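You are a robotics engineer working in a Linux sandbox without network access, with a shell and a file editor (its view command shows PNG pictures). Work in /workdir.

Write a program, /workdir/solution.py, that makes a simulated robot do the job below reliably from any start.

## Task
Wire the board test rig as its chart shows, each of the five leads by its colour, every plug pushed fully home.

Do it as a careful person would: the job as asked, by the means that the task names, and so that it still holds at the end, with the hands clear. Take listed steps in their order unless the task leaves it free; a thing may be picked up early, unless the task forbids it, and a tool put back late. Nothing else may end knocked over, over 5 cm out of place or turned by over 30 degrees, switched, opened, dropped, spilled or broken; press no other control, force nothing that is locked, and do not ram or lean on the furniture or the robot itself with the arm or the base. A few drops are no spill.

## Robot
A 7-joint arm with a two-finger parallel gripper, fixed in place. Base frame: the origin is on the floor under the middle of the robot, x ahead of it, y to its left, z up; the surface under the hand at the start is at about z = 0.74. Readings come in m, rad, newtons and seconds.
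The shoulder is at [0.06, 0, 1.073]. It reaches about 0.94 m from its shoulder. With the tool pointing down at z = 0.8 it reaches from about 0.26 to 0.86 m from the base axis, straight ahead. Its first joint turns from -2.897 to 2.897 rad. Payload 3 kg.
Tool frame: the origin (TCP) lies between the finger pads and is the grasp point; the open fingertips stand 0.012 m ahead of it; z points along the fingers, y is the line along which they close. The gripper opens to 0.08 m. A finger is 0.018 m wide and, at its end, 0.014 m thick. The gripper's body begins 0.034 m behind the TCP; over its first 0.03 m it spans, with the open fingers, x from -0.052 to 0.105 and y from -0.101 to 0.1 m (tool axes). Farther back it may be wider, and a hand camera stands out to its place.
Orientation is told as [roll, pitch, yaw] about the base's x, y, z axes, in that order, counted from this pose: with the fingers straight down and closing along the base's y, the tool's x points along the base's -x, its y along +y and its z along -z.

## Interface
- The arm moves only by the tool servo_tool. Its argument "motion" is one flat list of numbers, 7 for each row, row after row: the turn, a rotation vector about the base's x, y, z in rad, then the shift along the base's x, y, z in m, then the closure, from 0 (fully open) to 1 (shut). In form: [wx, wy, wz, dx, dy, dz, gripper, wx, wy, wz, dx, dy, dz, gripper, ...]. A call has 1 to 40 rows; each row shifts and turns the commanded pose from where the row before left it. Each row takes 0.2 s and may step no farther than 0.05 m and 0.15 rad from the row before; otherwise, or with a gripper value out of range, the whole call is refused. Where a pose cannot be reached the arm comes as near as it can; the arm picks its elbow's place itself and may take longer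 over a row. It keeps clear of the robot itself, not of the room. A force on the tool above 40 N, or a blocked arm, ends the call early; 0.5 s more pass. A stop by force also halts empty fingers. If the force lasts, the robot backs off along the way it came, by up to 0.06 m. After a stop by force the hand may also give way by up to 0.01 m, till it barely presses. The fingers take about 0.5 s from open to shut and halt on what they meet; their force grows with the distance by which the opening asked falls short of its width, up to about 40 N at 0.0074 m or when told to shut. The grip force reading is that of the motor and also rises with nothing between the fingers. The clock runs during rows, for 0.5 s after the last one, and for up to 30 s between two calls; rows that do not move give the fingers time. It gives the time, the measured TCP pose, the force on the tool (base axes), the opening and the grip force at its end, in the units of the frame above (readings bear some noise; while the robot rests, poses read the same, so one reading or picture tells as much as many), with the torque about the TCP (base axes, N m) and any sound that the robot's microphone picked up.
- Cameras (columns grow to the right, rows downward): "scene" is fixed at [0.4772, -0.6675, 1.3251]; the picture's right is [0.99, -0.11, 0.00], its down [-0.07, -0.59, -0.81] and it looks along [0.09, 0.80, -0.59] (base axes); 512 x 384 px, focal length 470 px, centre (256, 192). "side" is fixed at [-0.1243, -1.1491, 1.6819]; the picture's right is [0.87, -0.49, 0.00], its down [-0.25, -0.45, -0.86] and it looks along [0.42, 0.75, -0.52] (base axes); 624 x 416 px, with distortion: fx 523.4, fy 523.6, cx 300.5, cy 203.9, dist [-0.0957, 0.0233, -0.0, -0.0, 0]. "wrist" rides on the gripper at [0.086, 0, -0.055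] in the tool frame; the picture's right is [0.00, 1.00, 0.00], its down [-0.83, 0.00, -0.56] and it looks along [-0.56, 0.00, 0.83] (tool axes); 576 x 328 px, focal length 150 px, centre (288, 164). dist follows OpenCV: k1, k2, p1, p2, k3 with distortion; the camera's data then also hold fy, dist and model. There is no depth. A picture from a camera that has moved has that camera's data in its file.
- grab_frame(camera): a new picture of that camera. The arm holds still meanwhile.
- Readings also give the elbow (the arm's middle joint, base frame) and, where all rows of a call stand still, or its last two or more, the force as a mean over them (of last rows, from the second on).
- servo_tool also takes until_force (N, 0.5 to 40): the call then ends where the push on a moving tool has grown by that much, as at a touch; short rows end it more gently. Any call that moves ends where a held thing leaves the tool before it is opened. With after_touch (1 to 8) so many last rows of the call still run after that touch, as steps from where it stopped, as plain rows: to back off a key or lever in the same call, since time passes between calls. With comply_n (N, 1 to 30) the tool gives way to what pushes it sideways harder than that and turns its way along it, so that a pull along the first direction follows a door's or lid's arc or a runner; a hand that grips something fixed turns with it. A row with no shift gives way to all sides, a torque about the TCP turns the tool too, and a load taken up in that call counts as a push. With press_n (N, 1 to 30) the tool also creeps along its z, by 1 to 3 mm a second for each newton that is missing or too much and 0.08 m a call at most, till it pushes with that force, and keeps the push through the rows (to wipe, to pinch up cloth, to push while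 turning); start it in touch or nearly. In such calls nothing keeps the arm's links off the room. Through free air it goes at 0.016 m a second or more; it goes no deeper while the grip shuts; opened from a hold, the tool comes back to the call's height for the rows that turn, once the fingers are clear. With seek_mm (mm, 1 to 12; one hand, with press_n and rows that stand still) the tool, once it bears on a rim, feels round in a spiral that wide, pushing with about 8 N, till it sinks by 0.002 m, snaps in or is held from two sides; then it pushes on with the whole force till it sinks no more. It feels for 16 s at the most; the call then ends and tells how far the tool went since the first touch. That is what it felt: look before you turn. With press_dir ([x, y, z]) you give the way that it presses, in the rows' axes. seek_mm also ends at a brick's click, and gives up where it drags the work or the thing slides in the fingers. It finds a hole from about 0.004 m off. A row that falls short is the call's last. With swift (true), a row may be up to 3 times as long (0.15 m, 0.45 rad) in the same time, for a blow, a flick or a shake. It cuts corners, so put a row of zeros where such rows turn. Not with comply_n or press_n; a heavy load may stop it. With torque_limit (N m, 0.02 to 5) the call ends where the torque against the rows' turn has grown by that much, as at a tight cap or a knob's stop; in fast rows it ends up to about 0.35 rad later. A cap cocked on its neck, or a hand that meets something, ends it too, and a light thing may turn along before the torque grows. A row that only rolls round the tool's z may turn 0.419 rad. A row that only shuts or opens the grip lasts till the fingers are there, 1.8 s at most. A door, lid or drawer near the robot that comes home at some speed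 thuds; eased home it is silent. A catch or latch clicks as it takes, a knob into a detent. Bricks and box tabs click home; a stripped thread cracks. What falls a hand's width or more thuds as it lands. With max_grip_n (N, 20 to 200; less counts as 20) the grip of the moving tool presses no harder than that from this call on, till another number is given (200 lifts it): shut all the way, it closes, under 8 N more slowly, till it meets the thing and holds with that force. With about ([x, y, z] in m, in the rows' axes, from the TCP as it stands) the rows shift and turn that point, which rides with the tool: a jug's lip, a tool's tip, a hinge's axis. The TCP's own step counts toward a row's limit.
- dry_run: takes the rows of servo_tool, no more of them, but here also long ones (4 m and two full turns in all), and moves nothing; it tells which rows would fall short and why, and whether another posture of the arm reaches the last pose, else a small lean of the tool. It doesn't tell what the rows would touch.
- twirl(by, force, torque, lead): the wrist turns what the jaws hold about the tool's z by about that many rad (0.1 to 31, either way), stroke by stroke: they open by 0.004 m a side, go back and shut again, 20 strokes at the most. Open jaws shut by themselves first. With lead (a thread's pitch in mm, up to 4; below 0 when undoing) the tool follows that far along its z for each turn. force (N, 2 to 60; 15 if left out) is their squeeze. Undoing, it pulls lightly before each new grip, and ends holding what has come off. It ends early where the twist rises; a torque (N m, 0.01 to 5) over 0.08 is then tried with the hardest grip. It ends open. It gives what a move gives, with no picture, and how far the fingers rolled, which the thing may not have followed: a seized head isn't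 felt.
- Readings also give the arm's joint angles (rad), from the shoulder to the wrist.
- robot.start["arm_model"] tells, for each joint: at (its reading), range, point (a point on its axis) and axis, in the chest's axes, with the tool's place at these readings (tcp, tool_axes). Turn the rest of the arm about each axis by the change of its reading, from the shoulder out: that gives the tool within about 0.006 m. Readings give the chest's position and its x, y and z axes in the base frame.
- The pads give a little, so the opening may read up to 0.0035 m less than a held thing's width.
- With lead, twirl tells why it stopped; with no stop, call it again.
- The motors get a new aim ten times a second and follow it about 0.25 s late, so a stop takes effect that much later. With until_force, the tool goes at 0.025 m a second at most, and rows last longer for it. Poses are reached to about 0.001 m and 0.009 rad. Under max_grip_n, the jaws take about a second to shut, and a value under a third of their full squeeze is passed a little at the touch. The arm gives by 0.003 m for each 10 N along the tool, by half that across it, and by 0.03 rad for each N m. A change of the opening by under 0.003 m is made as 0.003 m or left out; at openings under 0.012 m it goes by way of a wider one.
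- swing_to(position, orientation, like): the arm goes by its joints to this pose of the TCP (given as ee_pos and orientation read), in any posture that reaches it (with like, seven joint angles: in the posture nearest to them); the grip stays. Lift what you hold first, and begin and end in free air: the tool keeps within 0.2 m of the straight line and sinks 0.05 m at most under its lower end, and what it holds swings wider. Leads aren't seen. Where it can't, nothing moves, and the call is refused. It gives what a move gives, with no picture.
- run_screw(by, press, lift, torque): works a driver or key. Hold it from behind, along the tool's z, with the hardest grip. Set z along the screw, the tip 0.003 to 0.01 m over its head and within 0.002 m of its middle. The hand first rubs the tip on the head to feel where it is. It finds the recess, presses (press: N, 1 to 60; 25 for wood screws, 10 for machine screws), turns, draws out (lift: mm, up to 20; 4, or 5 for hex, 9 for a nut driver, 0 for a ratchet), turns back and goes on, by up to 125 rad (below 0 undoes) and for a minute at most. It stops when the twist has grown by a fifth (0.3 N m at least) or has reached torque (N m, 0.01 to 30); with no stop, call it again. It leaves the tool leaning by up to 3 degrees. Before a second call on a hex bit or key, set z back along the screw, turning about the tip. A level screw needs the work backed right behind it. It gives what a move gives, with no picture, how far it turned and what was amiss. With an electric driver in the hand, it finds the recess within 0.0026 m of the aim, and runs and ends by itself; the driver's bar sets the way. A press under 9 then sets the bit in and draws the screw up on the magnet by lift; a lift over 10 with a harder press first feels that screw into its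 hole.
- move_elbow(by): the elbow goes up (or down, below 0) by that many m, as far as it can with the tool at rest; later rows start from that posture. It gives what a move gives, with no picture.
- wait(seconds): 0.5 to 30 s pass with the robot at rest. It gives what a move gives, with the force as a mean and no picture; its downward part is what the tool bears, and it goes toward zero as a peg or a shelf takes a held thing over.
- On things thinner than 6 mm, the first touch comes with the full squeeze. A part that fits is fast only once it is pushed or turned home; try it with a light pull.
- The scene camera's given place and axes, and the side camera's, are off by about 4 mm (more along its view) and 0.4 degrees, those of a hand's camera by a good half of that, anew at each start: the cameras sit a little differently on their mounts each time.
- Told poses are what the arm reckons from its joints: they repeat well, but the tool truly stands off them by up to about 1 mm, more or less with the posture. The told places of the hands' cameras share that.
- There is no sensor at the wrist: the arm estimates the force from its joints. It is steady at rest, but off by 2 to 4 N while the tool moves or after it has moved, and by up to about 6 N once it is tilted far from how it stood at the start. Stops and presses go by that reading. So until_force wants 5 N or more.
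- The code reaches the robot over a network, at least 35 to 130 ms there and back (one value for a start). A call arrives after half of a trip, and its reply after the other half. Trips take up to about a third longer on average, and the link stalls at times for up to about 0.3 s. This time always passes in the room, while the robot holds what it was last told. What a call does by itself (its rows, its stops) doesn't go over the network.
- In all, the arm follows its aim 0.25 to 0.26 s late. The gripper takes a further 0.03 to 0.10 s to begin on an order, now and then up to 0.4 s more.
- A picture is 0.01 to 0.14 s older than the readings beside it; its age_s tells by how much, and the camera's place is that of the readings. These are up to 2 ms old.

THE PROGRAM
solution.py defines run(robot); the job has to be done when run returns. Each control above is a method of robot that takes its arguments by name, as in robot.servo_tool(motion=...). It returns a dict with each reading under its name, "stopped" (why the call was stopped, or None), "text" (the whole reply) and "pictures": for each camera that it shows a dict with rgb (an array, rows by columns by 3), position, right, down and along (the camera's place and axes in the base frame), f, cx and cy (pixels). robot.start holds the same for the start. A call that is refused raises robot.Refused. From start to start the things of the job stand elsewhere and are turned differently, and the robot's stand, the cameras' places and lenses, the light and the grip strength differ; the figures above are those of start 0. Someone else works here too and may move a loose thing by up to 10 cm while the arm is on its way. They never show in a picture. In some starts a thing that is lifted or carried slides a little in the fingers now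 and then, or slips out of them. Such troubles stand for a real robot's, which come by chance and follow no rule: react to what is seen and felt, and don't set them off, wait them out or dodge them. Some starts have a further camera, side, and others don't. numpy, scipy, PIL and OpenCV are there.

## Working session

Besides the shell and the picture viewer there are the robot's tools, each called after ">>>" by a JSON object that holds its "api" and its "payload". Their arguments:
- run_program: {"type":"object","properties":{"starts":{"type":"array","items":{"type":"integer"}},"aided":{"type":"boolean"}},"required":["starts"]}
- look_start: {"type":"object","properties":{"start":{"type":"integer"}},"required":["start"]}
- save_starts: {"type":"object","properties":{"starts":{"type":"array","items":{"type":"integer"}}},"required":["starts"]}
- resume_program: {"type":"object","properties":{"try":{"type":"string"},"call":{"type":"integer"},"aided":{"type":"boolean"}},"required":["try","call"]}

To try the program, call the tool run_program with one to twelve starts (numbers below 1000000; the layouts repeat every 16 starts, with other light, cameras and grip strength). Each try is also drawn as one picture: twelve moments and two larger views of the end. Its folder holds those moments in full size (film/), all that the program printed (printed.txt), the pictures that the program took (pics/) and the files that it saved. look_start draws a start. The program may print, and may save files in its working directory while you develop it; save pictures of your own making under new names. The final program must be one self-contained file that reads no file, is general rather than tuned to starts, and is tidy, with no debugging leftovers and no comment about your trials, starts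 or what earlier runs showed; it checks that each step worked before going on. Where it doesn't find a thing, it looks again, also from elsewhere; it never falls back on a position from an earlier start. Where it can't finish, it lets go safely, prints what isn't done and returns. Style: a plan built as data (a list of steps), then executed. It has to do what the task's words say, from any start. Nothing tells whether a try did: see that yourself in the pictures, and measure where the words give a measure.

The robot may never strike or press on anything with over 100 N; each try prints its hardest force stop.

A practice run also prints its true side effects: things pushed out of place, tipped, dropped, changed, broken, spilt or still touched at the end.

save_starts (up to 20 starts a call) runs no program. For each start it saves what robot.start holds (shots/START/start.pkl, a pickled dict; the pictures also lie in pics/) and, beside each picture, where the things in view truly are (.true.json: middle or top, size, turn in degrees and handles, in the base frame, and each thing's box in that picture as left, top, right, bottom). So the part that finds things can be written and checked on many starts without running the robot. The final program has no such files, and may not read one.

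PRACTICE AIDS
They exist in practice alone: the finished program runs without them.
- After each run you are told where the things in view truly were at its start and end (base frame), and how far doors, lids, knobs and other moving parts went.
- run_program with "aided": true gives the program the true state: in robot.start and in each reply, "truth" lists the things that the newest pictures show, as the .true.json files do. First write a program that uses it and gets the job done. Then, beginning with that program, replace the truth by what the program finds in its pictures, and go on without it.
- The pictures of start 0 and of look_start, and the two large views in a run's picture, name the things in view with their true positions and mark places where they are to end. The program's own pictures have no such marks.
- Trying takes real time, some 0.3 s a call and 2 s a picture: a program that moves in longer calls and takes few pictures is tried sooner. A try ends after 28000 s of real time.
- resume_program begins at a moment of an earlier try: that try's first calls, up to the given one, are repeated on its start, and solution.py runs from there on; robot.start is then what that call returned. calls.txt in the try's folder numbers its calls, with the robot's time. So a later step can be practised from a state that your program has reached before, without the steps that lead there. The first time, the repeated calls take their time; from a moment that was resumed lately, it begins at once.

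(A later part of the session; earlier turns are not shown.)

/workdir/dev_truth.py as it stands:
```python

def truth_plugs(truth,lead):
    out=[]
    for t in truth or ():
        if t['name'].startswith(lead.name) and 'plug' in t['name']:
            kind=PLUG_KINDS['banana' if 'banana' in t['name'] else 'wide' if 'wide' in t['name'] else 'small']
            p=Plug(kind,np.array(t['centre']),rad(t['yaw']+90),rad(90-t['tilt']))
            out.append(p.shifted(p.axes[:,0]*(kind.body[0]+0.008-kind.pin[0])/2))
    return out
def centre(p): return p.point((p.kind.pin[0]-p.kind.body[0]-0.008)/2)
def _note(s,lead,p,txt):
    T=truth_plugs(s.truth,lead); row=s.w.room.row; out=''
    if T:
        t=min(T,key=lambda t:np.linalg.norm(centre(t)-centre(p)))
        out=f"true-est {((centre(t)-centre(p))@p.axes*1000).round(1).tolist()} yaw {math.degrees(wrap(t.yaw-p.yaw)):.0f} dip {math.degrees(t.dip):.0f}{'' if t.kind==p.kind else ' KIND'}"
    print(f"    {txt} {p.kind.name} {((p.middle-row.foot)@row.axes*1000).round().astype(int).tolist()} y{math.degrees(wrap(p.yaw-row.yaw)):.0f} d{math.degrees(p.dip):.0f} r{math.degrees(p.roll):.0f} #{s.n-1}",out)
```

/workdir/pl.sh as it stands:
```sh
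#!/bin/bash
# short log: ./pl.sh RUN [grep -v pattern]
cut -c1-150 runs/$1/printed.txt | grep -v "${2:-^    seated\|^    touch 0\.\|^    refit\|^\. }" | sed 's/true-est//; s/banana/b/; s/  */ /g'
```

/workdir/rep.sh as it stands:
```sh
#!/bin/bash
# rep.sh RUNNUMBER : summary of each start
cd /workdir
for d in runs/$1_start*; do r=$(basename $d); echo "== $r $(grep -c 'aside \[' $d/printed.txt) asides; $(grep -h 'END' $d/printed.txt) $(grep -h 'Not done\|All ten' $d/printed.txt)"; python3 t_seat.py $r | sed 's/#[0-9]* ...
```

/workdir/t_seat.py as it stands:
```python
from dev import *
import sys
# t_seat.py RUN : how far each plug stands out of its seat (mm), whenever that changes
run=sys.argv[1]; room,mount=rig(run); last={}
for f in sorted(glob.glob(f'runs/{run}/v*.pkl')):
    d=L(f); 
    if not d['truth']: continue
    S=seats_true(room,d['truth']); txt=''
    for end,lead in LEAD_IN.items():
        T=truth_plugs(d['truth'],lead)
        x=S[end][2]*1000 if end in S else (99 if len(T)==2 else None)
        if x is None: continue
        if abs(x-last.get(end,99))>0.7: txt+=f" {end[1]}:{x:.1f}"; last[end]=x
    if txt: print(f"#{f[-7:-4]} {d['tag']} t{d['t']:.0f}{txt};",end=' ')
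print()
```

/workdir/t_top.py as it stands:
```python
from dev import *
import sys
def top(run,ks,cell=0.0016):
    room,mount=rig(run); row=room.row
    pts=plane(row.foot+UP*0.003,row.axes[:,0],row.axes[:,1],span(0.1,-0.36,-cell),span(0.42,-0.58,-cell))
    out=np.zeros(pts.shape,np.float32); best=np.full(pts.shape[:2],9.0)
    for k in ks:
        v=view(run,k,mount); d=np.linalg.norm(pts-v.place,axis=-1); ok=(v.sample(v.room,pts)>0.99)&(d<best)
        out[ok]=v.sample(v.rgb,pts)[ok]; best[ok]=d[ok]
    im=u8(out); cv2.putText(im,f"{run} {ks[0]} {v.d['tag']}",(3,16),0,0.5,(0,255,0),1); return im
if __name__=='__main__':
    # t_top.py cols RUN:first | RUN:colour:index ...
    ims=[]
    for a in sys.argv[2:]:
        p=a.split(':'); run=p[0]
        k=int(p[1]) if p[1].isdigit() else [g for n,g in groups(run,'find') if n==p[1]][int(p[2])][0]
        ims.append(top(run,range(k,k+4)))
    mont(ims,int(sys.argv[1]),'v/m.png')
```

>>> {"api": "run_program", "payload": {"starts": [15,23,29,42,35,24], "aided": true}}

```text
start 15: the program ran to its end; ended at 2810 s after 2144 calls; force stops 0; side effects: none; picture: runs/023_start15/film.png
truly, at the start (base frame, m): red test lead middle [0.47, 0.152, 0.743]; red banana plug middle [0.436, 0.058, 0.746], turned 173.0 degrees; red banana plug middle [0.478, 0.052, 0.746], turned 173.0 degrees; yellow test lead middle [0.594, -0.206, 0.743]; yellow banana plug middle [0.567, -0.124, 0.746], turned 31.0 degrees; yellow banana plug middle [0.603, -0.103, 0.746], turned 31.0 degrees; black test lead middle [0.617, 0.162, 0.742]; black banana plug middle [0.578, 0.021, 0.746], turned 161.0 degrees; black banana plug middle [0.618, 0.008, 0.746], turned 161.0 degrees; white usb lead middle [0.486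, -0.323, 0.742]; white wide usb plug middle [0.493, -0.226, 0.744], turned -17.0 degrees; white small usb plug middle [0.533, -0.238, 0.744], turned -17.0 degrees; blue usb lead middle [0.611, -0.313, 0.742]; blue wide usb plug middle [0.636, -0.215, 0.744], turned -26.0 degrees; blue small usb plug middle [0.673, -0.234, 0.744], turned -26.0 degrees
truly, at the end (base frame, m): red test lead middle [0.624, 0.1, 0.791]; red banana plug middle [0.683, 0.069, 0.787], turned 91.0 degrees; red banana plug middle [0.684, 0.152, 0.766], turned -90.0 degrees; yellow test lead middle [0.682, -0.136, 0.784]; yellow banana plug middle [0.65, -0.053, 0.752], turned 63.0 degrees; yellow banana plug middle [0.691, -0.072, 0.779], turned 90.0 degrees; black test lead middle [0.636, 0.055, 0.778]; black banana plug middle [0.684, 0.228, 0.766], turned -90.0 degrees; black banana plug middle [0.691, -0.11, 0.779], turned 90.0 degrees; white usb lead middle [0.588, -0.354, 0.747]; white wide usb plug middle [0.673, -0.385, 0.754], turned -90.0 degrees; white small usb plug middle [0.672, -0.307, 0.753], turned -90.0 degrees; blue usb lead middle [0.582, -0.218, 0.746]; blue wide usb plug middle [0.673, -0.263, 0.753], turned -90.0 degrees; blue small usb plug middle [0.662, -0.162, 0.753], turned -90.0 degrees
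                                                                                                                                                                                                                                                                                                                                                                                                                                                                                                                                                                                                                                                                                                                                                                                                                                                                                                                                                                                                                                                                                                                                                                                                                                                                                                                                                                                                                                                                                                                                                                                                                                                                                                                                                                                                                                                                                                                                                                                                                                                                                                                                                                                                                                                                                                                                                                                                                                                                                                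                                                                                                  .

start 23: the program ran to its end; ended at 2044 s after 1518 calls; force stops 0; side effects: none; picture: runs/023_start23/film.png
truly, at the start (base frame, m): red test lead middle [0.388, 0.145, 0.743]; red banana plug middle [0.417, 0.049, 0.746], turned -151.0 degrees; red banana plug middle [0.454, 0.069, 0.746], turned -151.0 degrees; yellow test lead middle [0.52, -0.029, 0.743]; yellow banana plug middle [0.519, 0.076, 0.746], turned -11.0 degrees; yellow banana plug middle [0.56, 0.068, 0.746], turned -11.0 degrees; black test lead middle [0.597, 0.131, 0.742]; black banana plug middle [0.576, -0.02, 0.746], turned -180.0 degrees; black banana plug middle [0.618, -0.02, 0.746], turned -180.0 degrees; white usb lead middle [0.492, -0.29, 0.742]; white wide usb plug middle [0.514, -0.196, 0.744], turned -26.0 degrees; white small usb plug middle [0.552, -0.214, 0.744], turned -26.0 degrees; blue usb lead middle [0.597, -0.271, 0.742]; blue wide usb plug middle [0.603, -0.169, 0.744], turned -15.0 degrees; blue small usb plug middle [0.643, -0.181, 0.744], turned -15.0 degrees
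truly, at the end (base frame, m): red test lead middle [0.624, 0.199, 0.788]; red banana plug middle [0.683, 0.169, 0.787], turned 91.0 degrees; red banana plug middle [0.684, 0.252, 0.766], turned -90.0 degrees; yellow test lead middle [0.687, 0.071, 0.793]; yellow banana plug middle [0.683, 0.14, 0.787], turned -136.0 degrees; yellow banana plug middle [0.691, 0.028, 0.779], turned 90.0 degrees; black test lead middle [0.689, 0.21, 0.779]; black banana plug middle [0.691, -0.01, 0.779], turned 92.0 degrees; black banana plug middle [0.684, 0.328, 0.766], turned -114.0 degrees; white usb lead middle [0.588, -0.253, 0.748]; white wide usb plug middle [0.673, -0.285, 0.754], turned -90.0 degrees; white small usb plug middle [0.672, -0.207, 0.753], turned -90.0 degrees; blue usb lead middle [0.58, -0.118, 0.747]; blue wide usb plug middle [0.673, -0.163, 0.753], turned -90.0 degrees; blue small usb plug middle [0.662, -0.062, 0.753], turned -90.0 degrees
                                                                                                                                                                                                                                                                                                                                                                                                                                                                                                                                                                                                                                                                                                                                                                                                                                                                                                                                                                                                                                                                                                                                                                                                                                                                                                                                                                                                                                                                                        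                                                                                                                                                                                                                                                                                                                                                                                                                                                                                                                                                                                                                                                                                                                                                                                                                                                                                                                                                                                                                                                                                                          .

start 29: the program ran to its end; ended at 2224 s after 1792 calls; force stops 0; side effects: none; picture: runs/023_start29/film.png
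truly, at the start (base frame, m): red test lead middle [0.235, 0.513, 0.743]; red banana plug middle [0.295, 0.433, 0.746], turned -131.0 degrees; red banana plug middle [0.322, 0.464, 0.746], turned -131.0 degrees; yellow test lead middle [0.464, 0.331, 0.743]; yellow banana plug middle [0.365, 0.365, 0.746], turned 59.0 degrees; yellow banana plug middle [0.386, 0.401, 0.746], turned 59.0 degrees; black test lead middle [0.387, 0.651, 0.742]; black banana plug middle [0.463, 0.534, 0.746], turned -159.0 degrees; black banana plug middle [0.503, 0.549, 0.746], turned -160.0 degrees; white usb lead middle [0.597, 0.248, 0.742]; white wide usb plug middle [0.543, 0.329, 0.744], turned 21.0 degrees; white small usb plug middle [0.582, 0.343, 0.744], turned 21.0 degrees; blue usb lead middle [0.738, 0.279, 0.742]; blue wide usb plug middle [0.648, 0.326, 0.744], turned 50.0 degrees; blue small usb plug middle [0.676, 0.358, 0.744], turned 50.0 degrees
truly, at the end (base frame, m): red test lead middle [0.371, 0.653, 0.79]; red banana plug middle [0.434, 0.673, 0.787], turned 135.0 degrees; red banana plug middle [0.376, 0.732, 0.766], turned -45.0 degrees; yellow test lead middle [0.567, 0.64, 0.787]; yellow banana plug middle [0.468, 0.645, 0.785], turned 115.0 degrees; yellow banana plug middle [0.539, 0.579, 0.779], turned 134.0 degrees; black test lead middle [0.44, 0.635, 0.771]; black banana plug middle [0.322, 0.786, 0.766], turned -45.0 degrees; black banana plug middle [0.566, 0.553, 0.779], turned 134.0 degrees; white usb lead middle [0.675, 0.304, 0.747]; white wide usb plug middle [0.748, 0.345, 0.754], turned -45.0 degrees; white small usb plug middle [0.693, 0.4, 0.753], turned -45.0 degrees; blue usb lead middle [0.578, 0.394, 0.747]; blue wide usb plug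 middle [0.661, 0.431, 0.753], turned -45.0 degrees; blue small usb plug middle [0.583, 0.495, 0.753], turned -45.0 degrees
                                                                                                                                                                                                                                                                                                                                                                                                                                                                                                                                                                                                                                                                                                                                                                                                                                                                                                                                                                                                                                                                                                                                                                                                                                                                                                                                                                                                                                                                                                                                                                                                                                                                                                                                                                                                                                                                                                                                                                                                                                                                                                                                                                                                                                                                                                                                                                    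                                                                                                                                                                                                                              .

start 42: the simulator could not run this start; take another

start 35: the program ran to its end; ended at 1337 s after 1096 calls; force stops 1, the hardest at 56 N; side effects: none; picture: runs/023_start35/film.png
truly, at the start (base frame, m): red test lead middle [0.453, 0.173, 0.743]; red banana plug middle [0.419, 0.078, 0.746], turned 173.0 degrees; red banana plug middle [0.461, 0.073, 0.746], turned 172.0 degrees; yellow test lead middle [0.474, -0.093, 0.743]; yellow banana plug middle [0.402, -0.016, 0.746], turned 31.0 degrees; yellow banana plug middle [0.438, 0.006, 0.746], turned 31.0 degrees; black test lead middle [0.576, 0.049, 0.742]; black banana plug middle [0.582, -0.103, 0.746], turned -170.0 degrees; black banana plug middle [0.624, -0.095, 0.746], turned -170.0 degrees; white usb lead middle [0.498, -0.309, 0.742]; white wide usb plug middle [0.485, -0.213, 0.744], turned -5.0 degrees; white small usb plug middle [0.527, -0.217, 0.744], turned -5.0 degrees; blue usb lead middle [0.599, -0.33, 0.742]; blue wide usb plug middle [0.589, -0.229, 0.744], turned -6.0 degrees; blue small usb plug middle [0.63, -0.233, 0.744], turned -6.0 degrees
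truly, at the end (base frame, m): red test lead middle [0.623, 0.151, 0.792]; red banana plug middle [0.683, 0.119, 0.787], turned 94.0 degrees; red banana plug middle [0.684, 0.202, 0.766], turned -90.0 degrees; yellow test lead middle [0.735, 0.035, 0.835]; yellow banana plug middle [0.683, 0.09, 0.787], turned -137.0 degrees; yellow banana plug middle [0.691, -0.022, 0.779], turned 90.0 degrees; black test lead middle [0.693, 0.137, 0.794]; black banana plug middle [0.684, 0.278, 0.766], turned -90.0 degrees; black banana plug middle [0.691, -0.06, 0.779], turned 92.0 degrees; white usb lead middle [0.585, -0.298, 0.747]; white wide usb plug middle [0.673, -0.335, 0.754], turned -90.0 degrees; white small usb plug middle [0.672, -0.257, 0.753], turned -90.0 degrees; blue usb lead middle [0.587, -0.181, 0.747]; blue wide usb plug middle [0.673, -0.213, 0.753], turned -90.0 degrees; blue small usb plug middle [0.662, -0.112, 0.753], turned -90.0 degrees
                                                                                                                                                                                                                                                                                                                                                                                                                                                                                                                                                                                                                                                                                                                                                                                                                                                                                                                                                                                                                                                                                                                                                                                                                                                                                                                                                                                                                                                                                      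                                                                                                                                                                                                                                                                                                                                                                                                                                                                                                                                                                                                                                                                                                                                                                                                                                                                                                                                                                                                                                                                                                            .

start 24: the program ran to its end; ended at 1969 s after 1563 calls; force stops 0; side effects: none; picture: runs/023_start24/film.png
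truly, at the start (base frame, m): red test lead middle [0.577, 0.176, 0.743]; red banana plug middle [0.529, 0.088, 0.746], turned 163.0 degrees; red banana plug middle [0.569, 0.076, 0.746], turned 163.0 degrees; yellow test lead middle [0.475, -0.109, 0.743]; yellow banana plug middle [0.439, -0.01, 0.746], turned 8.0 degrees; yellow banana plug middle [0.481, -0.004, 0.746], turned 8.0 degrees; black test lead middle [0.623, 0.066, 0.742]; black banana plug middle [0.592, -0.083, 0.746], turned 176.0 degrees; black banana plug middle [0.634, -0.086, 0.746], turned 176.0 degrees; white usb lead middle [0.532, -0.429, 0.742]; white wide usb plug middle [0.523, -0.332, 0.744], turned -7.0 degrees; white small usb plug middle [0.565, -0.338, 0.744], turned -7.0 degrees; blue usb lead middle [0.606, -0.408, 0.742]; blue wide usb plug middle [0.614, -0.307, 0.744], turned -17.0 degrees; blue small usb plug middle [0.655, -0.319, 0.744], turned -17.0 degrees
truly, at the end (base frame, m): red test lead middle [0.624, 0.099, 0.789]; red banana plug middle [0.683, 0.069, 0.787], turned 91.0 degrees; red banana plug middle [0.684, 0.152, 0.766], turned -90.0 degrees; yellow test lead middle [0.734, -0.014, 0.838]; yellow banana plug middle [0.683, 0.04, 0.787], turned -136.0 degrees; yellow banana plug middle [0.691, -0.072, 0.779], turned 90.0 degrees; black test lead middle [0.649, 0.058, 0.801]; black banana plug middle [0.684, 0.228, 0.766], turned -90.0 degrees; black banana plug middle [0.691, -0.11, 0.779], turned 90.0 degrees; white usb lead middle [0.59, -0.359, 0.747]; white wide usb plug middle [0.673, -0.385, 0.754], turned -90.0 degrees; white small usb plug middle [0.672, -0.307, 0.753], turned -90.0 degrees; blue usb lead middle [0.579, -0.219, 0.746]; blue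 wide usb plug middle [0.672, -0.263, 0.752], turned -91.0 degrees; blue small usb plug middle [0.662, -0.162, 0.752], turned -90.0 degrees
                                                                                                                                                                                                                                                                                                                                                                                                                                                                                                                                                                                                                                                                                                                                                                                                                                                                                                                                                                                                                                                                                                                                                                                                                                                                                                                                                                                                                                                                                                                                                                                                                                                                                                                                                                                                                                                                                                                                                                                                                                                                                                                                                                                                                                                                                                                                                    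                                                                                                                                                                                                                                              .
```

```bash
cd /workdir && ./rep.sh 023
```

```text
== 023_start15 7 asides; END 2810.3  Not done: yellow lead in meter COM
t354 -:0.9; t548 USB:0.8; t624 OUT:0.7; t779 IN:0.6; t918 5V:0.6; t1007 +:0.7; t1096 A:-1.0; t1159 USB:99.0 OUT:99.0; t1490 BAT+:-0.9; t1785 BAT-:-0.9; t2197 USB:0.8; t2292 OUT:0.7; 
Trouble in step ('connect', 'yellow', 0): the plug lies where the fingers cannot take it
Trouble in step ('connect', 'yellow', 0): the plug lies where the fingers cannot take it
Trouble in step ('connect', 'yellow', 0): the plug lies where the fingers cannot take it
Trouble in step ('connect', 'yellow', 0): the plug lies where the fingers cannot take it
Trouble in step ('inspect',): the plug is not in its socket
Trouble in step ('inspect',): the plug is not in its socket
    [stop] 2031.3 stopped in row 2: the held thing left the tool; the commande [0.3, -0.4, -1.0] [0.6045, -0.1739, 0.776]
Trouble in step ('connect', 'blue', 0, 1): stopped in row 2: the held thing left the tool; the commanded pose is now the measured one
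Trouble in step ('connect', 'yellow', 0): the plug lies where the fingers cannot take it
Trouble in step ('connect', 'yellow', 0): the plug lies where the fingers cannot take it
Trouble in step ('connect', 'yellow', 0): the plug lies where the fingers cannot take it
Trouble in step ('connect', 'yellow', 0): the plug lies where the fingers cannot take it
Trouble in step ('connect', 'yellow', 0): the plug lies where the fingers cannot take it
Trouble in step ('connect', 'yellow', 0): the plug lies where the fingers cannot take it
Trouble in step ('connect', 'yellow', 0): the plug lies where the fingers cannot take it
Trouble in step ('connect', 'yellow', 0): the plug lies where the fingers cannot take it
    look blue n2 -107.92 out 12.0
    look blue n3 -161.81 out 12.0
    look blue n2 -0.36 out -3.0
    look blue n3 -0.39 out -3.0
== 023_start23 6 asides; END 2043.6  All ten plugs are home.
t427 -:-0.1; t672 USB:0.4; t749 OUT:0.2; t824 IN:0.2; t904 5V:0.3; t995 +:-0.1; t1086 A:-0.7; t1175 BAT+:-0.5; t1371 COM:-0.7; t1496 -:0.9 +:2.9; t1683 BAT-:-0.5; t1888 +:1.9; 
Trouble in step ('set_aside', 'black', (-150, 290, 0)): the fingers did not get down beside the plug
    [stop] 1448.0 stopped in row 40: the force on the tool changed by as much  [0.1, 5.8, -5.4] [0.6397, 0.0634, 0.8958]
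Trouble in step ('connect', 'black', 0, 1): stopped in row 40: the force on the tool changed by as much as was asked; the commanded pose now lies on the row's l
    [stop] 1761.8 stopped in row 14: the force on the tool changed by as much  [-3.7, -1.5, 1.0] [0.6712, 0.2531, 0.7805]
Trouble in step ('inspect',): stopped in row 14: the force on the tool changed by as much as was asked; the commanded pose now lies on the row's line, as far al
    [stop] 1866.6 stopped in row 14: the force on the tool changed by as much  [-3.6, -2.3, 0.8] [0.6724, 0.2533, 0.7811]
Trouble in step ('inspect',): stopped in row 14: the force on the tool changed by as much as was asked; the commanded pose now lies on the row's line, as far al
    look red n2 0.82 out 2.0
    look black n2 0.43 out 2.5
    look red n3 0.81 out 2.0
    look black n3 0.44 out 2.0
    look red n2 0.91 out 2.0
    look black n2 0.39 out 2.5
    look red n3 0.91 out 2.0
    look black n3 0.41 out 2.5
    look red n2 0.91 out 2.5
    look black n2 0.40 out 2.5
    look red n3 0.91 out 2.0
    look black n3 0.41 out 2.5
== 023_start24 5 asides; END 1968.7  All ten plugs are home.
t193 -:-0.5; t525 OUT:0.9; t637 USB:0.1; t777 IN:-0.1; t858 5V:0.1; t1482 +:-0.5; t1583 A:-0.6; t1683 BAT+:-0.4; t1781 COM:-0.6; t1898 BAT-:-0.4; 
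Trouble in step ('connect', 'blue', 0, 1): the fingers did not get down beside the plug
Trouble in step ('connect', 'blue', 0, 1): the fingers did not get down beside the plug
Trouble in step ('connect', 'red', 0): the plug was not found
Trouble in step ('connect', 'red', 0): the plug was not found
== 023_start29 5 asides; END 2224.3  Not done: yellow lead in meter COM
t272 -:-0.2; t466 USB:-0.1; t539 OUT:1.0; t683 IN:-0.8; t816 5V:0.4; t903 +:-1.0; t992 +:-0.3 A:-1.1; t1080 BAT+:-0.8; t1590 BAT-:-0.8; 
Trouble in step ('connect', 'yellow', 0): the plug is not in its socket
Trouble in step ('connect', 'yellow', 0): the plug lies where the fingers cannot take it
Trouble in step ('connect', 'yellow', 0): there is no free place to lay the plug
    [stop] 1334.0 stopped in row 1: the force on the tool changed by as much a [-0.3, 0.8, 5.1] [0.5436, 0.5956, 0.8234]
Trouble in step ('connect', 'yellow', 0): the plug lies where the fingers cannot take it
Trouble in step ('connect', 'yellow', 0): the plug lies where the fingers cannot take it
Trouble in step ('connect', 'yellow', 0): the plug lies where the fingers cannot take it
Trouble in step ('connect', 'yellow', 0): the plug lies where the fingers cannot take it
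Trouble in step ('connect', 'yellow', 0): the plug lies where the fingers cannot take it
Trouble in step ('connect', 'yellow', 0): the plug lies where the fingers cannot take it
Trouble in step ('connect', 'yellow', 0): the plug lies where the fingers cannot take it
Trouble in step ('connect', 'yellow', 0): the plug lies where the fingers cannot take it
Trouble in step ('connect', 'yellow', 0): the plug lies where the fingers cannot take it
    look white n2 0.75 out 2.0
    look white n3 0.75 out 2.0
== 023_start35 4 asides; END 1336.7  All ten plugs are home.
t262 -:0.2; t445 USB:0.5; t519 OUT:0.1; t599 5V:0.2; t789 IN:0.1; t870 +:0.1; t953 A:-0.6; t1033 BAT+:-0.4; t1122 COM:-0.6; t1269 BAT-:-0.4; 
    [stop] 639.1 stopped in row 2: the force on the tool passed its limit at  [-0.3, -3.4, 3.2] [0.5265, -0.2281, 0.7616]
    [stop] 640.1 stopped in row 1: the force on the tool changed by as much a [-0.4, -2.3, -0.8] [0.5267, -0.2283, 0.7625]
Trouble in step ('connect', 'white', 0, 1): stopped in row 1: the force on the tool changed by as much as was asked; the commanded pose now lies on the row's li
== 023_start42 6 asides;  
t257 -:-0.5; t518 USB:-0.3; t582 USB:99.0; t779 OUT:0.8; t995 5V:0.9; t1129 IN:0.5; t1249 +:-0.5; 
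Trouble in step ('set_aside', 'black', (-150, 290, 0)): the plug lies where the fingers cannot take it
Trouble in step ('set_aside', 'black', (-150, 290, 0)): the plug lies where the fingers cannot take it
```

```bash
cd /workdir; ./pl.sh 023_start15 '^    seated\|^    touch 0\.\|^\. \|hover\|look\|push' | awk '/connect yellow 1/{f=1} f' | head -48 | cut -c1-130; python3 t_seat.py 023_start15
```

```text
connect yellow 1 1090.8
 find 0.94 b [-61, -146, 6] y121 d0 r0 #145 [0.8, 0.9, -0.0] yaw 0 dip 0
 find 0.93 b [-97, -168, 6] y121 d0 r0 #145 [1.6, 0.4, -0.0] yaw 0 dip 0
 shift grasp cable 0.103 cov 0.08 85 180 [-8. 0. 7.1]
 touch -0.2
 grip 0.0031 25.8
 aside [-210. -390. 2.] -30
 find 0.50 b [-185, -310, 9] y58 d2 r30 #152 [3.1, -5.0, -0.4] yaw 25 dip 0
 find 0.50 b [-186, -311, 10] y61 d-5 r30 #163 [3.5, -6.6, -1.8] yaw 22 dip 0
 shift grasp cable 0.108 cov 0.0 83 180 [-8. 0. 7.1]
 grip 0.0028 26.0
 aside [-270. -390. 2.] 60
 find 0.94 b [-278, -315, 6] y130 d0 r0 #170 [1.0, 0.3, -0.0] yaw 1 dip 0
 find 0.91 b [-180, -310, 6] y92 d0 r0 #173 [1.1, 1.2, -0.0] yaw 0 dip 0
 try True 8 0
 touch -0.2
 grip 0.0115 26.4
 in hand 0.0114 BAT+ sw -0 b [25, -115, 72] y179 d90 r0 #175 [1.3, 0.8, 1.8] yaw -0 dip 81
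connect yellow 0 1485.4
 find 0.90 b [-10, -99, 14] y111 d25 r27 #182 [1.3, 0.1, -1.3] yaw 37 dip 25
 try False 0 0
 try False 0 0
Trouble in step ('connect', 'yellow', 0): the plug lies where the fingers cannot take it
connect yellow 0 1533.3
 find 0.91 b [-9, -99, 14] y111 d25 r26 #189 [1.7, 0.1, -1.2] yaw 37 dip 25
 try False 0 0
 try False 0 0
Trouble in step ('connect', 'yellow', 0): the plug lies where the fingers cannot take it
connect yellow 0 1579.8
 find 0.91 b [-9, -99, 14] y111 d25 r27 #196 [1.6, 0.6, -0.7] yaw 37 dip 25
 try False 0 0
 try False 0 0
Trouble in step ('connect', 'yellow', 0): the plug lies where the fingers cannot take it
connect yellow 0 1625.4
 find 0.90 b [-9, -99, 14] y111 d25 r26 #203 [1.5, 0.6, -0.6] yaw 37 dip 25
 try False 0 0
 try False 0 0
Trouble in step ('connect', 'yellow', 0): the plug lies where the fingers cannot take it
connect black 0 1 1671.1
 find 0.82 b [-151, 146, 6] y-124 d0 r0 #210 [0.5, -0.8, -0.0] yaw 1 dip 0
 try True 0 0
 grip 0.0114 25.9
 in hand 0.0114 BAT- sw -0 b [26, -151, 71] y180 d90 r0 #212 [0.5, -0.3, 0.3] yaw 0 dip 90
inspect 1780.0
Trouble in step ('inspect',): the plug is not in its socket
inspect 1828.4
Trouble in step ('inspect',): the plug is not in its socket
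inspect 1889.2
#050 find black t354 -:0.9; #076 find blue t548 USB:0.8; #085 find white t624 OUT:0.7; #104 find white t779 IN:0.6; #121 find red t918 5V:0.6; #130 find red t1007 +:0.7; #139 find yellow t1096 A:-1.0; #146 find yellow t1159 USB:99.0 OUT:99.0; #176 find yellow t1490 BAT+:-0.9; #213 check hub t1785 BAT-:-0.9; #258 find blue t2197 USB:0.8; #267 find yellow t2292 OUT:0.7; 
```

```bash
cd /workdir && ./pl.sh 023_start29 '^    seated\|^    touch 0\.\|^\. \|look' | awk '/connect yellow 0/{f=1} f' | head -30 | cut -c1-170; echo; ./pl.sh 023_start35 '^    seated\|^\. \|look\|push' | awk '/connect white/{f=1} f' | head -30 | cut -c1-170; tail -5 runs/023_start42/printed.txt | cut -c1-200;  tail -5 runs/022_start10/printed.txt | cut -c1-200; ls runs/022_start10 | tail -5
```

```text
connect yellow 0 1075.6
 find 0.95 b [-94, -171, 10] y168 d14 r9 #141 [0.1, 0.5, -0.1] yaw 19 dip 11
 try True 0 0
 hover 0.94 b [-94, -171, 10] y168 d14 r9 #142 [0.1, 0.5, -0.1] yaw 19 dip 11
 grip 0.015 29.1
 in hand 0.015 COM sw 45 b [17, 2, 80] y-135 d90 r0 #143 [1.6, 2.3, 1.7] yaw 62 dip 86
 push 14.0:0 14.0:7 13.9:11 13.9:16 13.6:21 13.5:21 13.5:22 | side [-0.5 -0.8] [-1. 3.]
 push 13.9:1 13.8:6 13.7:11 13.6:16 13.5:19 13.7:21 13.3:22 | side [-0.8 -0.6] [-1. 3.]
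 push 13.8:0 13.4:6 13.4:12 13.2:17 13.0:20 12.8:22 | side [-1. -0.8] [-1. 2.]
 push 13.6:1 12.8:5 12.6:10 12.5:15 12.1:20 11.7:20 11.6:21 | side [-1.8 -1.6] [-4. 1.]
 push 14.0:0 11.8:2 11.6:7 11.3:13 11.1:16 10.2:19 9.8:20 8.8:20 8.8:22 | side [-3.2 -1.3] [-5. 0.]
 push 13.9:-0 11.2:-0 8.8:1 8.6:8 8.5:11 8.4:17 8.2:20 8.1:22 | side [-0.1 -0.3] [-2. 3.]
Trouble in step ('connect', 'yellow', 0): the plug is not in its socket
connect yellow 0 1209.5
 find 0.87 b [26, -13, 45] y158 d-2 r4 #150 [0.6, -0.5, -2.5] yaw 0 dip -5
 try False 0 0
 try False 0 0
Trouble in step ('connect', 'yellow', 0): the plug lies where the fingers cannot take it
connect yellow 0 1279.6
 find 0.89 b [26, -13, 45] y158 d-2 r5 #157 [0.6, -0.5, -2.6] yaw 0 dip -5
 try False 0 0
 try False 0 0
 shift grasp cable 0.183 cov 0.0 113 180 [-8. 0. 7.1]
 grip 0.0026 28.8
Trouble in step ('connect', 'yellow', 0): there is no free place to lay the plug
 [stop] 1334.0 stopped in row 1: the force on the tool changed by as much a [-0.3, 0.8, 5.1] [0.5436, 0.5956, 0.8234]
connect yellow 0 1346.2
 find 0.88 b [26, -14, 46] y158 d-3 r3 #164 [1.1, -0.4, -2.7] yaw 1 dip -6
 try False 0 0
 try False 0 0

connect white 0 1 515.8
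 find 0.84 small [-139, -307, 4] y86 d0 r0 #78 [0.3, 1.0, 0.3] yaw 0 dip 0
 find 0.88 wide [-181, -304, 4] y85 d0 r0 #78 [-0.2, 0.5, -0.2] yaw -0 dip 0
 try True 57 0
 try True 41 0
 try True 57 0
 try True 29 0
 try True 0 0
 hover 0.87 wide [-181, -304, 4] y85 d0 r0 #79 [-0.2, 0.5, -0.2] yaw -0 dip 0
 touch 0.2
 grip 0.015 39.5
 in hand 0.0151 5V sw -0 wide [-19, -425, 15] y0 d-0 r0 #80 [-0.1, 0.7, -0.1] yaw 1 dip 0
 find 0.85 small [-140, -307, 4] y87 d0 r0 #87 [0.4, 0.7, 0.3] yaw -1 dip 0
 try True 67 0
 try True 42 0
 try True 67 0
 try True 24 0
 shift grasp small 0.0 cov 0.0 11 160 [-15.473 0. 21.812]
 hover 0.81 small [-140, -307, 4] y87 d0 r0 #88 [0.4, 0.7, 0.3] yaw -1 dip 0
 [stop] 639.1 stopped in row 2: the force on the tool passed its limit at [-0.3, -3.4, 3.2] [0.5265, -0.2281, 0.7616]
 grip 0.008 0.0
 aside [-180. -330. 4.] 0
 [stop] 640.1 stopped in row 1: the force on the tool changed by as much a [-0.4, -2.3, -0.8] [0.5267, -0.2283, 0.7625]
Trouble in step ('connect', 'white', 0, 1): stopped in row 1: the force on the tool changed by as much as was asked; the commanded pose now lies on th
connect white 0 1 651.7
 find 0.88 small [-138, -311, 4] y109 d0 r0 #95 [0.5, 0.6, 0.3] yaw -0 dip 0
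 try True 78 0
 try True 49 1
 try True 74 0
 try True 31 1
    grip 0.0112 39.2
    in hand 0.0112 + sw -0 banana [-30, 113, 26] y-0 d0 r0 #150 true-est [1.1, -0.7, 0.5] yaw -1 dip 0
    push 13.8:-0 11.7:1 10.1:5 6.7:4 5.5:10 4.4:14 0.2:13 0.1:20 0.1:21 | side [ 0.  -0.6] [-5.  4.]
    push -0.0:6 -0.0:14 -0.1:24 -0.1:26 -0.1:28 | side [-0.1  0.2] [-6.  5.]
connect red 1 1210.6
      try True 78 0
    shift grasp small 0.0 cov 0.0 56 20 [ 7.9555  0.     19.0758]
    hover 0.92 small [-184, -489, 4] y161 d0 r0 #144 true-est [-0.2, 1.4, -0.7] yaw -0 dip 0
    grip 0.0117 26.3
    aside [-240. -390.    4.] -30
v144.pkl
v145.pkl
v146.pkl
v147.pkl
v148.pkl
```

```bash
cd /workdir && for r in 022_start10 023_start42 023_start15 022_start13 022_start9; do echo $r; ls -l --time-style=full-iso runs/$r | awk '{print $7,$9}' | grep -v "^ *$" | sed -n '1,6p;$p' | cut -c1-8,19- | tr '\n' ' '; echo; done; tail -3 runs/022_start10/calls.txt runs/023_start42/calls.txt; cat runs/*/printed.txt | grep "in hand" | grep true-est | sed 's/.*in hand //; s/\[[^]]*\] y[^#]*#[0-9]*//' | awk '{gsub(/[][,]/,""); a=$7<0?-$7:$7; b=$8<0?-$8:$8; c=$9<0?-$9:$9; n++; if(a>2||b>1.6||c>1.6) print} END{print n}'
```

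```text
022_start10
01:28:08 pics 01:27:58 printed.txt 01:21:06 rig.pkl 01:20:39 solution.py 01:20:40 v000.pkl 01:20:43 v001.pkl 01:28:08 v148.pkl 
023_start42
02:08:38 pics 02:04:42 printed.txt 01:56:35 rig.pkl 01:56:13 solution.py 01:56:15 v000.pkl 01:56:17 v001.pkl 02:08:49 v151.pkl 
023_start15
00:00:00 calls.txt 02:35:47 film 00:00:00 film.png 02:35:08 pics 02:35:10 printed.txt 01:56:36 rig.pkl 02:35:08 v346.pkl 
022_start13
00:00:00 calls.txt 01:53:00 film 00:00:00 film.png 01:52:26 pics 01:52:29 printed.txt 01:21:06 rig.pkl 01:52:27 v305.pkl 
022_start9
00:00:00 calls.txt 01:45:01 film 00:00:00 film.png 01:44:42 pics 01:44:44 printed.txt 01:21:06 rig.pkl 01:44:42 v184.pkl 
0.0112 ('supply' '-') swivel -0 banana  true-est 1.3 0.1 0.9 yaw -1 dip 0
0.0112 ('supply' '-') swivel -0 banana  true-est 0.9 -0.5 0.8 yaw -1 dip 0
0.0151 ('tester' 'OUT') swivel -0 wide  true-est 0.6 0.1 0.4 yaw 0 dip 0
0.0151 ('hub' '5V') swivel -0 wide  true-est -0.7 -0.1 1.5 yaw -0 dip -1
0.0117 ('tester' 'IN') swivel -0 small  true-est 0.9 -0.0 0.0 yaw -0 dip 0
0.0112 ('supply' '+') swivel -0 banana  true-est 1.0 0.2 0.2 yaw -1 dip 0
0.0112 ('meter' 'A') swivel 0 banana  true-est 0.8 -0.2 0.4 yaw 0 dip 89
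0.0112 ('board' 'BAT+') swivel -0 banana  true-est 1.1 -0.6 -0.0 yaw 0 dip 89
0.0112 ('meter' 'COM') swivel 45 banana  true-est 1.4 0.4 0.9 yaw -91 dip 89
0.0112 ('supply' '-') swivel -0 banana  true-est 1.3 0.2 1.1 yaw 0 dip -2
0.0122 ('board' 'USB') swivel -0 small  true-est 1.1 0.2 0.4 yaw 1 dip 0
0.0151 ('tester' 'OUT') swivel -0 wide  true-est 0.5 0.1 0.9 yaw 0 dip 0
0.012 ('tester' 'IN') swivel -0 small  true-est 1.0 -0.1 0.9 yaw 1 dip 0
0.0151 ('hub' '5V') swivel -0 wide  true-est -0.8 0.1 -0.1 yaw 0 dip 0
0.0112 ('supply' '+') swivel -0 banana  true-est 0.9 -0.2 1.1 yaw -1 dip 0
0.0112 ('meter' 'A') swivel 0 banana  true-est 0.8 -0.6 0.6 yaw 1 dip 89
0.0112 ('board' 'BAT+') swivel -0 banana  true-est 0.9 0.0 -0.0 yaw -1 dip 89
0.0112 ('meter' 'COM') swivel 45 banana  true-est 1.0 0.7 -1.0 yaw 87 dip 85
0.0112 ('board' 'BAT-') swivel -0 banana  true-est 0.5 0.3 0.9 yaw 90 dip 89
0.0112 ('supply' '-') swivel -0 banana  true-est -0.7 1.0 0.4 yaw 0 dip 1
0.0123 ('board' 'USB') swivel -0 small  true-est 0.4 0.9 0.9 yaw 1 dip -1
0.0151 ('tester' 'OUT') swivel -0 wide  true-est -0.8 1.0 0.6 yaw 1 dip 0
0.0123 ('tester' 'IN') swivel -0 small  true-est 0.2 0.6 -0.0 yaw -0 dip 0
0.0151 ('hub' '5V') swivel -0 wide  true-est -0.8 1.3 0.2 yaw -0 dip 0
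0.0115 ('supply' '+') swivel -0 banana  true-est 0.5 0.6 0.8 yaw -1 dip 0
0.0112 ('board' 'BAT+') swivel -0 banana  true-est 0.7 -0.2 1.4 yaw 0 dip 88
0.0112 ('meter' 'COM') swivel 0 banana  true-est 0.2 -1.1 -1.0 yaw 92 dip 85
0.0112 ('board' 'BAT-') swivel -0 banana  true-est 1.0 -0.6 1.5 yaw 0 dip 90
0.0115 - sw -0 banana  true-est -8.7 0.4 0.8 yaw -180 dip -1
0.0116 A sw 0 banana  true-est 0.4 -0.1 2.0 yaw -0 dip 89
0.0116 COM sw 45 banana  true-est 0.9 -0.7 2.8 yaw 92 dip 86
0.0114 A sw 0 banana  true-est 0.4 -1.2 1.7 yaw 1 dip 90
0.0114 - sw -0 banana  true-est 0.9 -1.8 -0.4 yaw -1 dip -1
0.0152 OUT sw -0 wide  true-est 0.5 -0.5 2.1 yaw 1 dip 0
0.0152 5V sw -0 wide  true-est 0.2 0.0 2.7 yaw 0 dip 0
0.0121 IN sw -0 small  true-est 1.2 0.5 1.7 yaw 0 dip 0
0.0113 + sw -0 banana  true-est 0.7 0.6 2.2 yaw -1 dip 0
0.0113 BAT+ sw -0 banana  true-est 0.6 -0.6 1.7 yaw -1 dip 89
0.0109 COM sw 45 banana  true-est 0.7 0.2 -2.4 yaw 88 dip 88
0.0112 COM sw 45 banana  true-est 0.6 -0.7 -1.9 yaw 92 dip 87
0.0114 BAT+ sw -0 banana  true-est 1.3 0.8 1.8 yaw -0 dip 81
0.0112 BAT- sw -0 banana  true-est 0.0 0.2 2.8 yaw 0 dip 85
0.0122 USB sw -0 small  true-est 2.1 -1.6 0.3 yaw 1 dip 0
0.0114 + sw -0 banana  true-est -0.1 -1.7 0.7 yaw -0 dip -1
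0.0114 BAT+ sw -0 banana  true-est 0.4 2.3 -0.2 yaw -1 dip 90
0.015 COM sw 45 banana  true-est 1.6 2.3 1.7 yaw 62 dip 86
0.0114 BAT- sw -0 banana  true-est 0.1 2.9 1.6 yaw -2 dip 89
0.011 COM sw 45 banana  true-est 0.7 -0.9 -1.8 yaw 90 dip 84
238tail: option used in invalid context -- 3
```

```bash
cd /workdir && python3 t_top.py 2 023_start15:yellow:0 023_start15:yellow:1 023_start15:blue:0 023_start15:yellow:3 2>&1 | tail -3; cat dev.py
```

```text
from tools import *
import lib, glob, math
from lib import *
def rig(run):
    pl,mount=L(f'runs/{run}/rig.pkl'); return Room({n:Placement(*p) for n,p in pl.items()}),mount
def view(run,k,mount):
    d=L(f'runs/{run}/v{k:03d}.pkl'); v=View(d['P'],mount,d['o']); v.d=d; return v
def u8(rgb): return np.clip(rgb,0,255).astype(np.uint8)[...,::-1].copy()
import time
exec(open('dev_truth.py').read().split('def run')[0].split('\n',1)[1] if False else open('dev_truth.py').read())
def tags(run):
    out={}
    for f in sorted(glob.glob(f'runs/{run}/v*.pkl')): out.setdefault(L(f)['tag'],[]).append(int(f[-7:-4]))
    return out
def err(p,T):
    t=min(T,key=lambda t:np.linalg.norm(t.middle-p.middle))
    c=lambda q:q.point((q.kind.pin[0]-q.kind.body[0])/2)
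    return t,((p.shoulder-t.shoulder)@t.axes*1000).round(1),round(math.degrees(wrap(p.yaw-t.yaw)),1)
def draw(im,v,p,col=(0,255,0),s=1,o=(0,0)):
    L_,w,h=p.kind.body
    for z in (h/2,):
        q=np.array([p.point(a,b,z) for a,b in ((0,-w/2),(0,w/2),(-L_,w/2),(-L_,-w/2))])
        cv2.polylines(im,[(((v.project(q)-o+0.5)*s-0.5)*16).astype(np.int32)],True,col,1,cv2.LINE_AA,4)
    cv2.polylines(im,[(((v.project(np.array([p.point(0),p.point(p.kind.pin[0])]))-o+0.5)*s-0.5)*16).astype(np.int32)],False,col,1,cv2.LINE_AA,4)
def groups(run,prefix):
    out=[];last=None
    for f in sorted(glob.glob(f'runs/{run}/v*.pkl')):
        t=L(f)['tag']
        if t.startswith(prefix):
            if t!=last: out.append((t.split()[1],[]))
            out[-1][1].append(int(f[-7:-4]))
        last=t
    return out
def seats_true(room,truth):
    out={}
    for lead in CHART.values():
        for t in truth_plugs(truth,lead.name and lead):
            for end in lead.ends:
                s=room.seat(end)
                if np.linalg.norm(centre(t)-centre(s))<0.008:
                    out[end]=(lead,room.seat(end,wrap(4*(t.yaw-s.yaw))/4) if s.dip>0 else s,(centre(s)-centre(t))@s.axes[:,0])
    return out
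```

View /workdir/v/m.png

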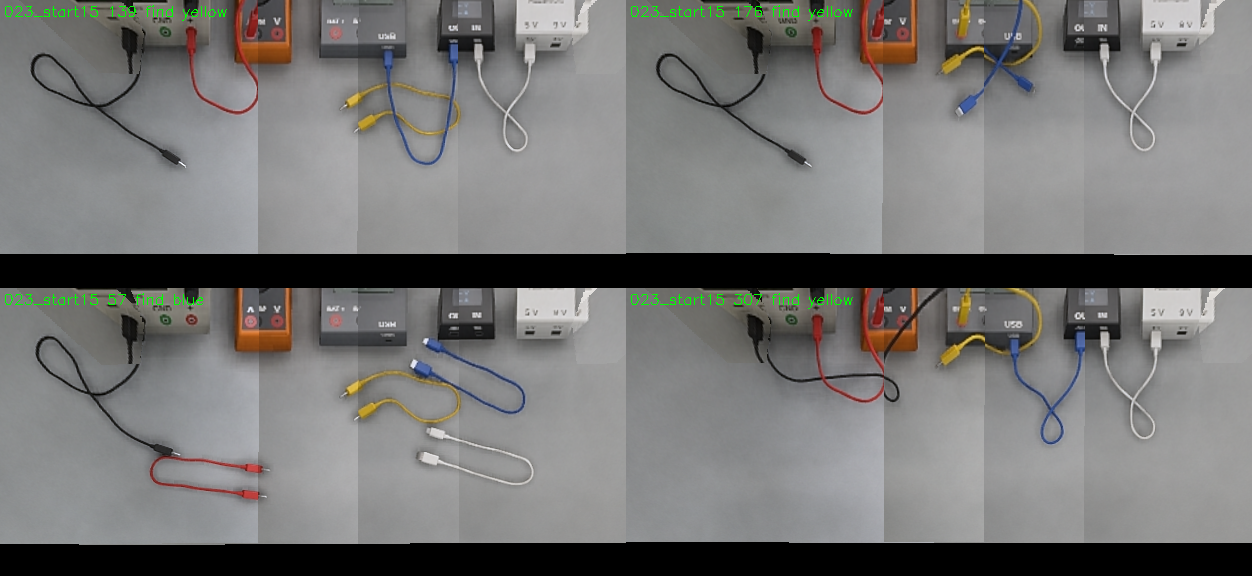

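```bash
cd /workdir && F='^    seated\|^    touch 0\.\|^\. \|look\|push\|hover\|try \|in hand'; ./pl.sh 023_start23 "$F" | sed 's/ \[[-0-9., ]*\] yaw.*//' | head -32 | cut -c1-110; echo; ./pl.sh 023_start24 "$F" | sed 's/ \[[-0-9., ]*\] yaw.*//' | head -75 | cut -c1-110
```

```text
survey 0.0
RIG [0.6662 0.1399 0.7402] 0.0
connect black 0 89.2
 find 0.93 b [-90, -156, 5] y-90 d0 r0 #25
 find 0.90 b [-48, -156, 5] y-90 d0 r0 #25
 shift grasp b 0.0 cov 0.0 1 0 [14. 0. 7.65]
 grip 0.0112 34.7
 aside [-150. 150. 6.] 0
 find 0.90 b [-173, 147, 5] y-158 d0 r0 #33
 find 0.84 b [-91, -115, 5] y-87 d0 r0 #36
 shift grasp b 0.0 cov 0.0 1 0 [14. 0. 7.65]
 grip 0.0112 34.9
 aside [-150. 210. 6.] 60
 find 0.90 b [-157, 189, 5] y-168 d0 r0 #44
 find 0.80 b [-92, -97, 5] y-88 d0 r0 #47
 shift grasp b 0.0 cov 0.0 1 0 [14. 0. 7.65]
 grip 0.0112 34.7
 aside [-240. 210. 6.] 0
 find 0.90 b [-238, 209, 5] y-166 d0 r0 #55
 find 0.81 b [-93, -95, 5] y-88 d0 r0 #58
 grip 0.0112 34.9
set_aside black (-150, 290, 0) 418.1
 find 0.85 b [-93, -64, 7] y-108 d-4 r-32 #67
 shift grasp b 0.0 cov 0.0 32 0 [22. 0. 7.65]
 touch 12.2
Trouble in step ('set_aside', 'black', (-150, 290, 0)): the fingers did not get down beside the plug
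set_aside black (-150, 290, 0) 483.4
 find 0.84 b [-93, -63, 7] y-108 d-3 r-30 #75
 shift grasp cable 0.053 cov 0.0 62 0 [8. 0. 7.1]
 grip 0.0026 34.8
 aside [-150. 270. 2.] -60
 find 0.90 b [-245, 273, 5] y174 d0 r0 #82

survey 0.0
RIG [0.6657 0.0404 0.7401] 0.0
connect black 0 90.3
 find 0.87 b [-74, -120, 5] y-94 d0 r0 #25
 find 0.86 b [-32, -122, 5] y-93 d0 r0 #25
 grip 0.0114 28.3
set_aside black (-150, 290, 0) 183.6
 find 0.88 b [-32, -122, 5] y-93 d0 r0 #34
 shift grasp b 0.0 cov 0.0 8 0 [14. 0. 10.95]
 grip 0.0111 28.9
 aside [-150. 270. 6.] 0
 find 0.86 b [-169, 273, 5] y-132 d0 r0 #42
connect blue 0 1 294.6
 find 0.96 small [-11, -359, 4] y73 d0 r0 #49
 find 0.96 wide [-52, -348, 4] y73 d0 r0 #49
 touch 4.8
Trouble in step ('connect', 'blue', 0, 1): the fingers did not get down beside the plug
connect blue 0 1 354.5
 find 0.96 small [-11, -359, 4] y73 d0 r0 #57
 find 0.96 wide [-52, -348, 4] y73 d0 r0 #57
 touch 4.9
Trouble in step ('connect', 'blue', 0, 1): the fingers did not get down beside the plug
connect blue 0 1 409.4
 find 0.96 wide [-52, -348, 4] y73 d0 r0 #65
 find 0.95 small [-11, -359, 4] y73 d0 r0 #65
 grip 0.0153 29.0
 find 0.96 small [-5, -353, 4] y26 d0 r0 #74
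 grip 0.0123 29.7
connect white 0 1 632.5
 find 0.86 small [-101, -378, 4] y84 d0 r0 #83
 find 0.88 wide [-123, -361, 4] y75 d0 r0 #83
 shift grasp wide 0.0 cov 0.0 29 160 [-0.7979 0. 12.4268]
 touch 5.2
 grip 0.0147 29.0
 aside [-150. -360. 4.] 0
 find 0.86 small [-99, -371, 4] y78 d0 r0 #91
 find 0.88 wide [-151, -360, 4] y76 d0 r0 #91
 grip 0.0123 28.6
 find 0.86 wide [-159, -294, 4] y96 d0 r0 #100
 grip 0.0153 28.8
connect red 0 854.8
 find 0.50 b [-146, 81, 9] y-130 d0 r-33 #109
 find 0.50 b [-146, 81, 9] y-129 d0 r-32 #120
 shift grasp cable 0.093 cov 0.0 78 0 [8. 0. 7.1]
 grip 0.0027 29.0
 aside [-90. 150. 2.] -60
 find 0.43 b [-166, 141, 5] y173 d0 r0 #127
 find 0.43 b [-166, 141, 5] y173 d0 r0 #138
Trouble in step ('connect', 'red', 0): the plug was not found
connect red 0 1059.7
 find 0.43 b [-166, 141, 5] y173 d0 r0 #145
 find 0.43 b [-166, 141, 5] y173 d0 r0 #156
Trouble in step ('connect', 'red', 0): the plug was not found
connect red 0 1156.0
 find 0.60 b [-167, 145, 9] y-150 d-5 r-34 #163
 find 0.43 b [-166, 141, 5] y173 d0 r0 #174
 shift grasp cable 0.073 cov 0.0 70 0 [8. 0. 7.1]
 grip 0.003 29.2
 aside [-90. 210. 2.] -30
 find 0.96 b [-150, 216, 7] y174 d7 r-0 #181
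 find 0.95 b [-161, 138, 5] y-173 d0 r0 #184
 shift grasp b 0.0 cov 0.0 1 0 [14. 0. 7.65]
 grip 0.0111 29.1
 aside [-270. 180. 6.] 0
 find 0.96 b [-270, 180, 5] y-175 d0 r0 #192
 find 0.96 b [-237, 107, 5] y-156 d0 r0 #195
 grip 0.0114 29.1
connect red 1 1472.2
 find 0.96 b [-263, 171, 5] y-169 d0 r0 #204
 grip 0.0114 29.0
connect yellow 1 1577.5
 find 0.94 b [-226, -54, 5] y98 d0 r0 #213
 find 0.95 b [-184, -48, 5] y98 d0 r0 #213
 grip 0.0114 28.9
connect yellow 0 1677.7
```

```bash
cd /workdir && python3 t_top.py 2 023_start23:black:0 023_start23:blue:0 023_start23:red:0 023_start23:black:-2 023_start24:black:0 023_start24:red:0 2>&1 | tail -n 3
```

```text
(no output)
```

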